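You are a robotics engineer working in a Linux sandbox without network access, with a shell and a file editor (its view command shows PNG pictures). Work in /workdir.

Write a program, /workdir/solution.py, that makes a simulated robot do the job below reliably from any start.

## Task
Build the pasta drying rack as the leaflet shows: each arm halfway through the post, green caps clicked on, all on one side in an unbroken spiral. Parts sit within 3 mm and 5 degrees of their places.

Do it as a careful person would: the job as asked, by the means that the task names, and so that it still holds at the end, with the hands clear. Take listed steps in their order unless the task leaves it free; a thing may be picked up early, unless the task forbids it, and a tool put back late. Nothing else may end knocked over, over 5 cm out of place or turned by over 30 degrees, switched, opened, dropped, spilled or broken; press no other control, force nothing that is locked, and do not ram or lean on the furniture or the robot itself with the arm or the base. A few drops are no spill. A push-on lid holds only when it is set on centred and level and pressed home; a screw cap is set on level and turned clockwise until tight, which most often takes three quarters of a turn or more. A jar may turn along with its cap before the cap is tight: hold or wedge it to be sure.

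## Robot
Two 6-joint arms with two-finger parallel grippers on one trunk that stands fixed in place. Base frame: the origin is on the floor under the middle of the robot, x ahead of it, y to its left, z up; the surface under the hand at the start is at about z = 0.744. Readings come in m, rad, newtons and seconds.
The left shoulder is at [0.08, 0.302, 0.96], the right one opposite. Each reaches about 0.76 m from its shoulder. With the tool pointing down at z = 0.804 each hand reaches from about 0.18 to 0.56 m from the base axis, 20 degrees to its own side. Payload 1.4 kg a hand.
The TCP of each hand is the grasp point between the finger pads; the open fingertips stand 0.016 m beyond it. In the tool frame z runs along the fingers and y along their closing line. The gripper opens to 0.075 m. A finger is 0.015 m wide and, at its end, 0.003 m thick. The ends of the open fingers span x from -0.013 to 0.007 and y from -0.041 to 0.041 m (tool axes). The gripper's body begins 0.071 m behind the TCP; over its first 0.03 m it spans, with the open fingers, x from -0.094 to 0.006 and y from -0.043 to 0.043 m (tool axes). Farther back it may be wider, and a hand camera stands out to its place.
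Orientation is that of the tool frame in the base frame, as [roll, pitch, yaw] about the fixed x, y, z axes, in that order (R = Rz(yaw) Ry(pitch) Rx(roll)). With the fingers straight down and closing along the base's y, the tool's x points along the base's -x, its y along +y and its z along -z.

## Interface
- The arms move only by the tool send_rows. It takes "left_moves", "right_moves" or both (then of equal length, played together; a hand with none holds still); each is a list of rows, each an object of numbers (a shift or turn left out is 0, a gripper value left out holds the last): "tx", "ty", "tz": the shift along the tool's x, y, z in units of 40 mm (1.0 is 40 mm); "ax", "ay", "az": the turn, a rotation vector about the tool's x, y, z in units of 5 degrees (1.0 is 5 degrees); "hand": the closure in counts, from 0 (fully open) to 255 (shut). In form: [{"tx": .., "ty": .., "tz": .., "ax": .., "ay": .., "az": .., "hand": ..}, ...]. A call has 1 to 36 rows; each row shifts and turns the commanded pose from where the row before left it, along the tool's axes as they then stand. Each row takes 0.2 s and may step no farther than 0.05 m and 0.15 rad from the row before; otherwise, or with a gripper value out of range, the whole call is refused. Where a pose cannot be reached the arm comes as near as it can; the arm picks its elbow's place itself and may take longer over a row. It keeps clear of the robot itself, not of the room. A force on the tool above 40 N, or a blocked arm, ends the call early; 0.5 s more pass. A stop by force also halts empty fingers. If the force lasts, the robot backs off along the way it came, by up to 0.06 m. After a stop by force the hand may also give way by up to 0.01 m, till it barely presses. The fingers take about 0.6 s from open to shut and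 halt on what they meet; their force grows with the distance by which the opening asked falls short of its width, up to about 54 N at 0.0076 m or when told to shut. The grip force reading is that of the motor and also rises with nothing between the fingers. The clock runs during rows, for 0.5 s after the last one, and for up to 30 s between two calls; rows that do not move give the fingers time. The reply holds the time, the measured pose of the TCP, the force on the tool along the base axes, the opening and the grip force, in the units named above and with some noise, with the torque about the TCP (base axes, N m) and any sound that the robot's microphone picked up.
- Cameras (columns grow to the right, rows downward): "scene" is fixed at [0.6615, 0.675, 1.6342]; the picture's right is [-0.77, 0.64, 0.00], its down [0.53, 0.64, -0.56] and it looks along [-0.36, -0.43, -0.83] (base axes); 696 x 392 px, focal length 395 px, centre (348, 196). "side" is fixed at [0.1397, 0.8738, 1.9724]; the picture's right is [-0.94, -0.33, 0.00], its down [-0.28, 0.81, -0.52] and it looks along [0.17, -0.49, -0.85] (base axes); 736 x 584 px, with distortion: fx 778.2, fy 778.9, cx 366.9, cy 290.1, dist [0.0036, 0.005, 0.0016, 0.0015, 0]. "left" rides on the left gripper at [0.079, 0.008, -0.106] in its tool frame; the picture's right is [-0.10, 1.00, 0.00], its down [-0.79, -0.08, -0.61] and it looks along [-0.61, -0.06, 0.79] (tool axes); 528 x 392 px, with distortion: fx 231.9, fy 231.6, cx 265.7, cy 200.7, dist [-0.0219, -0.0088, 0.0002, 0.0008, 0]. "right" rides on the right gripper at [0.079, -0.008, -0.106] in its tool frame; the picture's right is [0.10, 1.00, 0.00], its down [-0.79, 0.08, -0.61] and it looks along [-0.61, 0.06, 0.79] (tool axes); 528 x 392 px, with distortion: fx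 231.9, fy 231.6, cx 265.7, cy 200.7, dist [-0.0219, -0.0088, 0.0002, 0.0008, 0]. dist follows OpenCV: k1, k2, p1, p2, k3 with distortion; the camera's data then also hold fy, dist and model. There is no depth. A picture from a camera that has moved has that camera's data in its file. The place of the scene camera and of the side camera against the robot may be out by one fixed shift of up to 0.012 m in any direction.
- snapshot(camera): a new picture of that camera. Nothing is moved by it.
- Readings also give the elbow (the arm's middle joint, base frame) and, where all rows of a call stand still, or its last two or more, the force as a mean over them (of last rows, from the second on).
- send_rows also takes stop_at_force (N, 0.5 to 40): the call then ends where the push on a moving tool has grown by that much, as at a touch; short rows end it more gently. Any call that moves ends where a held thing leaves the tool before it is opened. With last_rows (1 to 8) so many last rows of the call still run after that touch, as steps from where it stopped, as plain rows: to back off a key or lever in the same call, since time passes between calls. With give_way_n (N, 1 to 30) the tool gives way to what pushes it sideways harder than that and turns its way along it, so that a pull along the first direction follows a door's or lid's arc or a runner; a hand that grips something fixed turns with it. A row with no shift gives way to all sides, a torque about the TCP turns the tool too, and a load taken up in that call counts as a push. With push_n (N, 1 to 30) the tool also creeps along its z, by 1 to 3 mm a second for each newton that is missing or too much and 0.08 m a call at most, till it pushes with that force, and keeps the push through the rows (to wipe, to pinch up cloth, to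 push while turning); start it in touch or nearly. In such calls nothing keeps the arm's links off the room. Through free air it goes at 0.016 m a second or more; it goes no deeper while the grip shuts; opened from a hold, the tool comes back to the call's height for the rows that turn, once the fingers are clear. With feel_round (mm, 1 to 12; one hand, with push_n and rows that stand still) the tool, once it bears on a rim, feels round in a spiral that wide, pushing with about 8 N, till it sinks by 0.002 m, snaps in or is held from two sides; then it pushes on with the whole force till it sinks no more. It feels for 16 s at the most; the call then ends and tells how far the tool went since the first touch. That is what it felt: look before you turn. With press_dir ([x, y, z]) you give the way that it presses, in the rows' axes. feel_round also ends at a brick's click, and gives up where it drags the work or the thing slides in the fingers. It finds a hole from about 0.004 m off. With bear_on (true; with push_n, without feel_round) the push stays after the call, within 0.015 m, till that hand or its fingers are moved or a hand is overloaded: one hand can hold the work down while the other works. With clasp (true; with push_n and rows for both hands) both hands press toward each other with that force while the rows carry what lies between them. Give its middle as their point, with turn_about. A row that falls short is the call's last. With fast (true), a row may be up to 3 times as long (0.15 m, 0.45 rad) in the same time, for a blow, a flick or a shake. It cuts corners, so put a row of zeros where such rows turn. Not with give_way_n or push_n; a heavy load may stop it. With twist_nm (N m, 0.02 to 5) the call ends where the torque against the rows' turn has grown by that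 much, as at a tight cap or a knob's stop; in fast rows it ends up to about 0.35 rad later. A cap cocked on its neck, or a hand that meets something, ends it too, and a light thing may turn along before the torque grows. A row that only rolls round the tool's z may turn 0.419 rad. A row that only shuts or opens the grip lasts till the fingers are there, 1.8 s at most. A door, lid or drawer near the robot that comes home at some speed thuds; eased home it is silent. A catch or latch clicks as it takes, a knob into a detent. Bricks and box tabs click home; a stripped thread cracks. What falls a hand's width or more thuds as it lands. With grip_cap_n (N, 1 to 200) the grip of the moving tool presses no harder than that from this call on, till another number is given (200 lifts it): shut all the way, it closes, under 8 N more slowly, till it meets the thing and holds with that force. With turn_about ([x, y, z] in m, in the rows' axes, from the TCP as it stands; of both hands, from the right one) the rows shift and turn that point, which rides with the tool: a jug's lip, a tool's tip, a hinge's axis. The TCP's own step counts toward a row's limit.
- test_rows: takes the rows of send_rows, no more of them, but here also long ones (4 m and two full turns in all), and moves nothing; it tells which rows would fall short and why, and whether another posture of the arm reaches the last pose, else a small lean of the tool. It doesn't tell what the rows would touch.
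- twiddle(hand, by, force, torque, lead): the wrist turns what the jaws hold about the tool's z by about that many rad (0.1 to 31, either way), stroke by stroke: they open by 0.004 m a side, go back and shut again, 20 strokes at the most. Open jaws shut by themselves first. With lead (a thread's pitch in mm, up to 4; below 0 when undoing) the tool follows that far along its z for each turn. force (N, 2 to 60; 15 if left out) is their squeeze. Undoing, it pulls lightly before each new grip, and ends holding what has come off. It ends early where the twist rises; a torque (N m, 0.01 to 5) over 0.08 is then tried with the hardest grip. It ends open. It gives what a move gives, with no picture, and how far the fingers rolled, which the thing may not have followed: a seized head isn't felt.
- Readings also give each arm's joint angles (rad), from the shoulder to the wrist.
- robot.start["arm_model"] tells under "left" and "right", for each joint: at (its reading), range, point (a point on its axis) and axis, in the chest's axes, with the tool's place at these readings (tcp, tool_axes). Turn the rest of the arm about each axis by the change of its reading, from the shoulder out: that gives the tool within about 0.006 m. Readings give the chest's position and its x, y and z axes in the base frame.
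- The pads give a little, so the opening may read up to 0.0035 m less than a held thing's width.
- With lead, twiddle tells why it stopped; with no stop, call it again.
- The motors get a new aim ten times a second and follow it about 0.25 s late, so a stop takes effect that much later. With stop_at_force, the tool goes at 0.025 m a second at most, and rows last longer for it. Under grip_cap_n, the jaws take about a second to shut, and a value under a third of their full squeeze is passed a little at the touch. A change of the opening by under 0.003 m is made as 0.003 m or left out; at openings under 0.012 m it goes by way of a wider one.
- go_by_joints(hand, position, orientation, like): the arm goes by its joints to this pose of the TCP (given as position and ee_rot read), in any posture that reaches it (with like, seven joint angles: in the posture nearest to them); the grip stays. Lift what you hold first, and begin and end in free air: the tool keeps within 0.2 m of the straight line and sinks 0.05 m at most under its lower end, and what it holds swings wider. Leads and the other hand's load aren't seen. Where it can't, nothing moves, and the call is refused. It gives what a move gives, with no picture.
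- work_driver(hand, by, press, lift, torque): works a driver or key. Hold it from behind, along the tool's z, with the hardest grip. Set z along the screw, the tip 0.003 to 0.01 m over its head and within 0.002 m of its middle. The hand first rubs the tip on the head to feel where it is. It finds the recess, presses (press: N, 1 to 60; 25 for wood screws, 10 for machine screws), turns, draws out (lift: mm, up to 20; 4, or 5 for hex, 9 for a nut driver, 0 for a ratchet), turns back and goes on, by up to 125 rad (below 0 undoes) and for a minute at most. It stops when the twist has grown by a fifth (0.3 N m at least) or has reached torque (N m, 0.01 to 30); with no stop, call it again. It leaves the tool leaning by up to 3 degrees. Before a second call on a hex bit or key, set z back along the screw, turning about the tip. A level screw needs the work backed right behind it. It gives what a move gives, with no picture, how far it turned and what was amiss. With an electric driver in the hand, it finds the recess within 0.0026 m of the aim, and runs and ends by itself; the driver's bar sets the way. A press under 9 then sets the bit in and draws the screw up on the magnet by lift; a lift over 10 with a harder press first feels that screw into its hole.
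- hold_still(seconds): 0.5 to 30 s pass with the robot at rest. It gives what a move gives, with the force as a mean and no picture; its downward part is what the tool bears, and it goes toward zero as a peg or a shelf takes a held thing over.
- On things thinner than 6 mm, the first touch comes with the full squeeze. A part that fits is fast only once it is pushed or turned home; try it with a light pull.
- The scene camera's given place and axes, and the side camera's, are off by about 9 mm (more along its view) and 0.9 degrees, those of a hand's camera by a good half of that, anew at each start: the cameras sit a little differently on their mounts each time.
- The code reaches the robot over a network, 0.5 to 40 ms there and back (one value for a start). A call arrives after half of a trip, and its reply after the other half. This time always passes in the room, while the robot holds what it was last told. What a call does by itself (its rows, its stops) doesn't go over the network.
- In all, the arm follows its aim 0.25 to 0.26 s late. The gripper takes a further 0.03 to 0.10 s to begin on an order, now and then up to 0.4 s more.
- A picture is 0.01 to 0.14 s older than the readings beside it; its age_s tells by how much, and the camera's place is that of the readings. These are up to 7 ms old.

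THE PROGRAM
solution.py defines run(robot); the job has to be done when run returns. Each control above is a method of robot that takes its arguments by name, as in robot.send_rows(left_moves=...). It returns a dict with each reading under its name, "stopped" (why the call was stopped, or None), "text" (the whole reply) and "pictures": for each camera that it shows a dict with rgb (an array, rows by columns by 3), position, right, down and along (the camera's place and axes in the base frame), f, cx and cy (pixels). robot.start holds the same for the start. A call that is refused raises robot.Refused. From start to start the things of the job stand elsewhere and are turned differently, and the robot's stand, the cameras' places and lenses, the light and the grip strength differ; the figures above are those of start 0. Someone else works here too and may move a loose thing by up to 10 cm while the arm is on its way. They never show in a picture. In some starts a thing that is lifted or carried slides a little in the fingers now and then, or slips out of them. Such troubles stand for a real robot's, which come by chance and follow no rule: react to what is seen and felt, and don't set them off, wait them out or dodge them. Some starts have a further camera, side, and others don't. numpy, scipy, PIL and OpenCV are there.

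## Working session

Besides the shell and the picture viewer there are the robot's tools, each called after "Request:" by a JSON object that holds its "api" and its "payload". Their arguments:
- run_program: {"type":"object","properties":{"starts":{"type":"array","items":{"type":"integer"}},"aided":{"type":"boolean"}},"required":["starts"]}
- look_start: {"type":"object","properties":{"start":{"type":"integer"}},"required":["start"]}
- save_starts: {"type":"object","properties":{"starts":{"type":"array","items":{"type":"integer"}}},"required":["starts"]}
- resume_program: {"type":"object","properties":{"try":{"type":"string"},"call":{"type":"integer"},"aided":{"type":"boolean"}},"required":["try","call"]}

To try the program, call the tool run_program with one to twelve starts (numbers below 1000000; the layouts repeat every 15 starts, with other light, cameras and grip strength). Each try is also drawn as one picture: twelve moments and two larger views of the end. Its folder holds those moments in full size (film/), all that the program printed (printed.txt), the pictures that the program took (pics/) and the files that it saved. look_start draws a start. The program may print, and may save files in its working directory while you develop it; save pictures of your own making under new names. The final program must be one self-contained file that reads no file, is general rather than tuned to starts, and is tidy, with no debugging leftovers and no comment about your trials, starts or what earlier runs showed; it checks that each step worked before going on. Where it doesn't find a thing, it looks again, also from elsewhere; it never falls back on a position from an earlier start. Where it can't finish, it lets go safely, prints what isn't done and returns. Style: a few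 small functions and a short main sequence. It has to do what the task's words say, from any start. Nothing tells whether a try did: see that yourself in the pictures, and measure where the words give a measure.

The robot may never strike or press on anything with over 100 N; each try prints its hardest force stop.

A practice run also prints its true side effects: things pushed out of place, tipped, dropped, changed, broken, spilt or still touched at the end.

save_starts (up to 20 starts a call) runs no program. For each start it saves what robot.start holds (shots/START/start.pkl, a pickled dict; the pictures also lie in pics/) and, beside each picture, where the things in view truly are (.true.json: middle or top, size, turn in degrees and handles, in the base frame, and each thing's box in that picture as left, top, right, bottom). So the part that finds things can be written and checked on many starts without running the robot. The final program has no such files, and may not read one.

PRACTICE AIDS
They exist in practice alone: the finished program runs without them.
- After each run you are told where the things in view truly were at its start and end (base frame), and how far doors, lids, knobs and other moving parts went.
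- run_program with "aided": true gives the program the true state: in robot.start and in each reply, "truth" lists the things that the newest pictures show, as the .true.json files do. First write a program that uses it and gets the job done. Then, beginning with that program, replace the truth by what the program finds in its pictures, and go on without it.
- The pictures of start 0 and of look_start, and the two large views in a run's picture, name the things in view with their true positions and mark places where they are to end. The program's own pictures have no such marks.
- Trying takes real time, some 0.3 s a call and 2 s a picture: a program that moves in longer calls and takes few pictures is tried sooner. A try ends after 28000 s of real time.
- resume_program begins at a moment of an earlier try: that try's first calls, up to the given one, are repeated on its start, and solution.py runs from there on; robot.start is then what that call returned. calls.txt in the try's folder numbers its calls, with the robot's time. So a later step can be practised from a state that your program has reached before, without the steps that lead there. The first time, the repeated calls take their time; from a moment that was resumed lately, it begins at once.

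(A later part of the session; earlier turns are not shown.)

Request:
{"api": "run_program", "payload": {"starts": [1217,914,1701,1580,903,908], "aided": true}}

```text
start 1217: the program ran to its end; ended at 606 s after 453 calls; force stops 0; side effects: none; picture: runs/038_start1217/film.png
truly, at the start (base frame, m): drying rack base middle [0.566, 0.045, 0.763], turned 1.0 degrees; drying rack post middle [0.525, 0.253, 0.778], turned -86.0 degrees; drying rack arm middle [0.602, -0.121, 0.765], turned -81.0 degrees; drying rack arm middle [0.609, -0.166, 0.765], turned -81.0 degrees; drying rack arm middle [0.616, -0.209, 0.765], turned -81.0 degrees; drying rack arm middle [0.624, -0.254, 0.765], turned -81.0 degrees; drying rack arm middle [0.631, -0.298, 0.765], turned -81.0 degrees; drying rack arm middle [0.638, -0.342, 0.765], turned -81.0 degrees; arm end cap middle [0.458, 0.428, 0.756], turned -79.0 degrees; arm end cap middle [0.626, 0.328, 0.756], turned -48.0 degrees; arm end cap middle [0.426, 0.088, 0.756], turned -4.0 degrees; arm end cap middle [0.562, 0.329, 0.756], turned -153.0 degrees; arm end cap middle [0.597, 0.189, 0.756], turned 119.0 degrees; arm end cap middle [0.447, 0.181, 0.756], turned 39.0 degrees; white burr ring middle [0.5, -0.636, 0.754], turned -86.0 degrees; brass grinder nut middle [0.573, -0.536, 0.753], turned -86.0 degrees
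truly, at the end (base frame, m): drying rack base middle [0.51, 0.04, 0.763], turned -55.0 degrees; drying rack post middle [0.51, 0.04, 0.901], turned -147.0 degrees; drying rack arm middle [0.543, 0.013, 0.788], turned -41.0 degrees; drying rack arm middle [0.509, 0.038, 0.902], turned -43.0 degrees; drying rack arm middle [0.508, 0.033, 0.926], turned -13.0 degrees; drying rack arm middle [0.512, 0.034, 0.95], turned 17.0 degrees; drying rack arm middle [0.631, -0.298, 0.765], turned -81.0 degrees; drying rack arm middle [0.638, -0.343, 0.765], turned -81.0 degrees; arm end cap middle [0.458, 0.428, 0.756], turned -79.0 degrees; arm end cap middle [0.626, 0.328, 0.756], turned -48.0 degrees; arm end cap middle [0.518, 0.419, 0.756], turned 41.0 degrees; arm end cap middle [0.562, 0.329, 0.756], turned -153.0 degrees; arm end cap middle [0.478, 0.319, 0.756], turned 131.0 degrees; arm end cap middle [0.515, 0.36, 0.756], turned 71.0 degrees; dowel rest middle [0.624, -0.231, 0.755], turned -81.0 degrees; drying rack leaflet middle [0.85, 0.072, 0.877], turned -86.0 degrees
END

start 914: the program ran to its end; ended at 580 s after 418 calls; force stops 0; side effects: none; picture: runs/038_start914/film.png
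truly, at the start (base frame, m): drying rack base middle [0.509, 0.012, 0.761], turned -94.0 degrees; drying rack post middle [0.451, 0.206, 0.776], turned -76.0 degrees; drying rack arm middle [0.49, -0.25, 0.763], turned -113.0 degrees; drying rack arm middle [0.473, -0.291, 0.763], turned -113.0 degrees; drying rack arm middle [0.456, -0.332, 0.763], turned -113.0 degrees; drying rack arm middle [0.438, -0.374, 0.763], turned -113.0 degrees; drying rack arm middle [0.42, -0.415, 0.763], turned -113.0 degrees; drying rack arm middle [0.403, -0.456, 0.763], turned -113.0 degrees; arm end cap middle [0.33, -0.058, 0.754], turned 8.0 degrees; arm end cap middle [0.43, 0.315, 0.754], turned 139.0 degrees; arm end cap middle [0.352, 0.115, 0.754], turned -133.0 degrees; arm end cap middle [0.608, 0.353, 0.754], turned -179.0 degrees; arm end cap middle [0.404, 0.413, 0.754], turned 47.0 degrees; arm end cap middle [0.544, 0.29, 0.754], turned 110.0 degrees; dowel rest middle [0.45, -0.354, 0.753], turned -113.0 degrees; post rest middle [0.461, 0.207, 0.759], turned -76.0 degrees
truly, at the end (base frame, m): drying rack base middle [0.482, 0.012, 0.761], turned -142.0 degrees; drying rack post middle [0.483, 0.012, 0.899], turned -142.0 degrees; drying rack arm middle [0.481, 0.011, 0.9], turned -35.0 degrees; drying rack arm middle [0.481, 0.007, 0.924], turned -7.0 degrees; drying rack arm middle [0.485, 0.007, 0.948], turned 23.0 degrees; drying rack arm middle [0.42, -0.414, 0.763], turned -113.0 degrees; drying rack arm middle [0.403, -0.456, 0.763], turned -113.0 degrees; arm end cap middle [0.482, 0.397, 0.754], turned 76.0 degrees; arm end cap middle [0.43, 0.315, 0.754], turned 139.0 degrees; arm end cap middle [0.521, 0.356, 0.754], turned -86.0 degrees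; arm end cap middle [0.608, 0.353, 0.754], turned -179.0 degrees; arm end cap middle [0.404, 0.413, 0.754], turned 47.0 degrees; arm end cap middle [0.544, 0.29, 0.754], turned 110.0 degrees; dowel rest middle [0.45, -0.354, 0.753], turned -113.0 degrees; drying rack leaflet middle [0.746, 0.066, 0.875], turned -98.0 degrees; post rest middle [0.461, 0.207, 0.759], turned -76.0 degrees
END

start 1701: the program ran to its end; ended at 812 s after 605 calls; force stops 0; side effects: none; picture: runs/038_start1701/film.png
truly, at the start (base frame, m): drying rack base middle [0.465, 0.083, 0.755], turned -172.0 degrees; drying rack post middle [0.424, 0.243, 0.77], turned -84.0 degrees; drying rack arm middle [0.434, -0.168, 0.757], turned -71.0 degrees; drying rack arm middle [0.448, -0.211, 0.757], turned -71.0 degrees; drying rack arm middle [0.463, -0.252, 0.757], turned -71.0 degrees; drying rack arm middle [0.478, -0.296, 0.757], turned -71.0 degrees; drying rack arm middle [0.492, -0.337, 0.757], turned -71.0 degrees; drying rack arm middle [0.507, -0.38, 0.757], turned -71.0 degrees; arm end cap middle [0.599, 0.125, 0.748], turned -176.0 degrees; arm end cap middle [0.298, 0.436, 0.748], turned 150.0 degrees; arm end cap middle [0.599, 0.308, 0.748], turned -11.0 degrees; arm end cap middle [0.456, 0.313, 0.748], turned 57.0 degrees; arm end cap middle [0.308, -0.012, 0.748], turned -134.0 degrees; arm end cap middle [0.395, 0.432, 0.748], turned -15.0 degrees; dowel rest middle [0.474, -0.273, 0.747], turned -71.0 degrees; post rest middle [0.433, 0.244, 0.753], turned -84.0 degrees
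truly, at the end (base frame, m): drying rack base middle [0.472, 0.053, 0.755], turned 125.0 degrees; drying rack post middle [0.472, 0.053, 0.893], turned -146.0 degrees; drying rack arm middle [0.495, 0.016, 0.779], turned -37.0 degrees; drying rack arm middle [0.468, 0.05, 0.895], turned -45.0 degrees; drying rack arm middle [0.471, 0.05, 0.919], turned -12.0 degrees; drying rack arm middle [0.473, 0.049, 0.943], turned 18.0 degrees; drying rack arm middle [0.492, -0.337, 0.757], turned -71.0 degrees; drying rack arm middle [0.507, -0.38, 0.757], turned -71.0 degrees; arm end cap middle [0.52, 0.394, 0.748], turned -177.0 degrees; arm end cap middle [0.298, 0.436, 0.748], turned 150.0 degrees; arm end cap middle [0.599, 0.308, 0.748], turned -11.0 degrees; arm end cap middle [0.456, 0.313, 0.748], turned 57.0 degrees; arm end cap middle [0.522, 0.332, 0.748], turned -68.0 degrees; arm end cap middle [0.395, 0.432, 0.748], turned -15.0 degrees; post rest middle [0.433, 0.244, 0.753], turned -84.0 degrees; dowel rest middle [0.474, -0.272, 0.747], turned -71.0 degrees
END

start 1580: the program ran to its end; ended at 669 s after 478 calls; force stops 0; side effects: rack arm1 is still touched; picture: runs/038_start1580/film.png
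truly, at the start (base frame, m): drying rack base middle [0.565, 0.002, 0.759], turned 15.0 degrees; drying rack post middle [0.45, 0.227, 0.774], turned -93.0 degrees; drying rack arm middle [0.553, -0.238, 0.761], turned -96.0 degrees; drying rack arm middle [0.548, -0.283, 0.761], turned -96.0 degrees; drying rack arm middle [0.544, -0.327, 0.761], turned -96.0 degrees; drying rack arm middle [0.539, -0.373, 0.761], turned -96.0 degrees; drying rack arm middle [0.535, -0.417, 0.761], turned -96.0 degrees; drying rack arm middle [0.531, -0.462, 0.761], turned -96.0 degrees; arm end cap middle [0.582, 0.349, 0.752], turned 80.0 degrees; arm end cap middle [0.727, 0.285, 0.752], turned -147.0 degrees; arm end cap middle [0.687, 0.384, 0.752], turned -166.0 degrees; arm end cap middle [0.768, 0.21, 0.752], turned 112.0 degrees; arm end cap middle [0.516, 0.432, 0.752], turned -112.0 degrees; arm end cap middle [0.455, 0.343, 0.752], turned 169.0 degrees; brass grinder nut middle [0.505, -0.591, 0.75], turned -90.0 degrees; white burr ring middle [0.426, -0.686, 0.75], turned -90.0 degrees
truly, at the end (base frame, m): drying rack base middle [0.517, 0.013, 0.759], turned 16.0 degrees; drying rack post middle [0.517, 0.012, 0.898], turned -74.0 degrees; drying rack arm middle [0.512, 0.012, 0.947], turned -90.0 degrees; drying rack arm middle [0.548, -0.283, 0.761], turned -96.0 degrees; drying rack arm middle [0.544, -0.327, 0.761], turned -96.0 degrees; drying rack arm middle [0.539, -0.373, 0.761], turned -96.0 degrees; drying rack arm middle [0.535, -0.417, 0.761], turned -96.0 degrees; drying rack arm middle [0.531, -0.462, 0.761], turned -96.0 degrees; arm end cap middle [0.582, 0.349, 0.752], turned 80.0 degrees; arm end cap middle [0.478, 0.401, 0.752], turned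 -130.0 degrees; arm end cap middle [0.516, 0.36, 0.752], turned -173.0 degrees; arm end cap middle [0.517, 0.301, 0.752], turned 141.0 degrees; arm end cap middle [0.516, 0.432, 0.752], turned -112.0 degrees; arm end cap middle [0.455, 0.343, 0.752], turned 169.0 degrees; drying rack leaflet middle [0.816, -0.04, 0.874], turned -92.0 degrees; post rest middle [0.46, 0.227, 0.758], turned -93.0 degrees
FAILED step 5 Setback(NoWay('the right arm has no room where it is to go'))

start 903: the program ran to its end; ended at 573 s after 421 calls; force stops 0; side effects: none; picture: runs/038_start903/film.png
truly, at the start (base frame, m): drying rack base middle [0.588, 0.039, 0.76], turned -67.0 degrees; drying rack post middle [0.503, 0.268, 0.775], turned -104.0 degrees; drying rack arm middle [0.515, -0.176, 0.762], turned -94.0 degrees; drying rack arm middle [0.512, -0.221, 0.762], turned -94.0 degrees; drying rack arm middle [0.509, -0.265, 0.762], turned -94.0 degrees; drying rack arm middle [0.505, -0.311, 0.762], turned -94.0 degrees; drying rack arm middle [0.502, -0.355, 0.762], turned -94.0 degrees; drying rack arm middle [0.498, -0.4, 0.762], turned -94.0 degrees; arm end cap middle [0.601, 0.349, 0.753], turned -89.0 degrees; arm end cap middle [0.661, 0.364, 0.753], turned 138.0 degrees; arm end cap middle [0.409, 0.204, 0.753], turned 86.0 degrees; arm end cap middle [0.477, 0.447, 0.753], turned 28.0 degrees; arm end cap middle [0.547, 0.402, 0.753], turned -179.0 degrees; arm end cap middle [0.816, 0.335, 0.753], turned 152.0 degrees; white burr ring middle [0.39, -0.635, 0.751], turned -96.0 degrees; brass grinder nut middle [0.479, -0.548, 0.75], turned -96.0 degrees
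truly, at the end (base frame, m): drying rack base middle [0.521, 0.015, 0.76], turned -60.0 degrees; drying rack post middle [0.52, 0.015, 0.898], turned -150.0 degrees; drying rack arm middle [0.515, 0.01, 0.899], turned -43.0 degrees; drying rack arm middle [0.728, -0.11, 0.75], turned 171.0 degrees; drying rack arm middle [0.519, 0.012, 0.924], turned -16.0 degrees; drying rack arm middle [0.522, 0.008, 0.947], turned 14.0 degrees; drying rack arm middle [0.502, -0.355, 0.762], turned -94.0 degrees; drying rack arm middle [0.499, -0.4, 0.762], turned -94.0 degrees; arm end cap middle [0.601, 0.349, 0.753], turned -89.0 degrees; arm end cap middle [0.518, 0.356, 0.753], turned 132.0 degrees; arm end cap middle [0.409, 0.204, 0.753], turned 86.0 degrees; arm end cap middle [0.477, 0.447, 0.753], turned 28.0 degrees; arm end cap middle [0.547, 0.402, 0.753], turned -179.0 degrees; arm end cap middle [0.474, 0.397, 0.753], turned -168.0 degrees; dowel rest middle [0.511, -0.288, 0.752], turned -94.0 degrees; post rest middle [0.512, 0.265, 0.758], turned -104.0 degrees
END

start 908: the program ran to its end; ended at 602 s after 435 calls; force stops 0; side effects: rack arm1 is still touched; picture: runs/038_start908/film.png
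truly, at the start (base frame, m): drying rack base middle [0.569, 0.054, 0.762], turned 99.0 degrees; drying rack post middle [0.404, 0.237, 0.777], turned -96.0 degrees; drying rack arm middle [0.493, -0.169, 0.764], turned -98.0 degrees; drying rack arm middle [0.487, -0.214, 0.764], turned -98.0 degrees; drying rack arm middle [0.481, -0.257, 0.764], turned -98.0 degrees; drying rack arm middle [0.475, -0.303, 0.764], turned -98.0 degrees; drying rack arm middle [0.469, -0.347, 0.764], turned -98.0 degrees; drying rack arm middle [0.463, -0.391, 0.764], turned -98.0 degrees; arm end cap middle [0.351, 0.031, 0.755], turned 152.0 degrees; arm end cap middle [0.675, 0.295, 0.755], turned -127.0 degrees; arm end cap middle [0.386, 0.129, 0.755], turned 108.0 degrees; arm end cap middle [0.527, 0.359, 0.755], turned -62.0 degrees; arm end cap middle [0.643, 0.345, 0.755], turned -11.0 degrees; arm end cap middle [0.449, 0.444, 0.755], turned -38.0 degrees; post rest middle [0.413, 0.236, 0.76], turned -96.0 degrees; dowel rest middle [0.482, -0.281, 0.754], turned -98.0 degrees
truly, at the end (base frame, m): drying rack base middle [0.52, 0.033, 0.762], turned 97.0 degrees; drying rack post middle [0.52, 0.033, 0.9], turned -83.0 degrees; drying rack arm middle [0.51, 0.035, 0.949], turned -98.0 degrees; drying rack arm middle [0.487, -0.215, 0.764], turned -97.0 degrees; drying rack arm middle [0.481, -0.26, 0.764], turned -97.0 degrees; drying rack arm middle [0.476, -0.304, 0.764], turned -97.0 degrees; drying rack arm middle [0.47, -0.349, 0.764], turned -97.0 degrees; drying rack arm middle [0.464, -0.394, 0.764], turned -97.0 degrees; arm end cap middle [0.561, 0.401, 0.755], turned -150.0 degrees; arm end cap middle [0.523, 0.301, 0.755], turned -127.0 degrees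; arm end cap middle [0.48, 0.381, 0.755], turned 152.0 degrees; arm end cap middle [0.527, 0.359, 0.755], turned -62.0 degrees; arm end cap middle [0.643, 0.345, 0.755], turned -11.0 degrees; arm end cap middle [0.449, 0.444, 0.755], turned -38.0 degrees; drying rack leaflet middle [0.801, -0.016, 0.876], turned -95.0 degrees; post rest middle [0.413, 0.236, 0.76], turned -96.0 degrees
FAILED step 5 Setback(NoWay('the right arm has no room where it is to go'))
```

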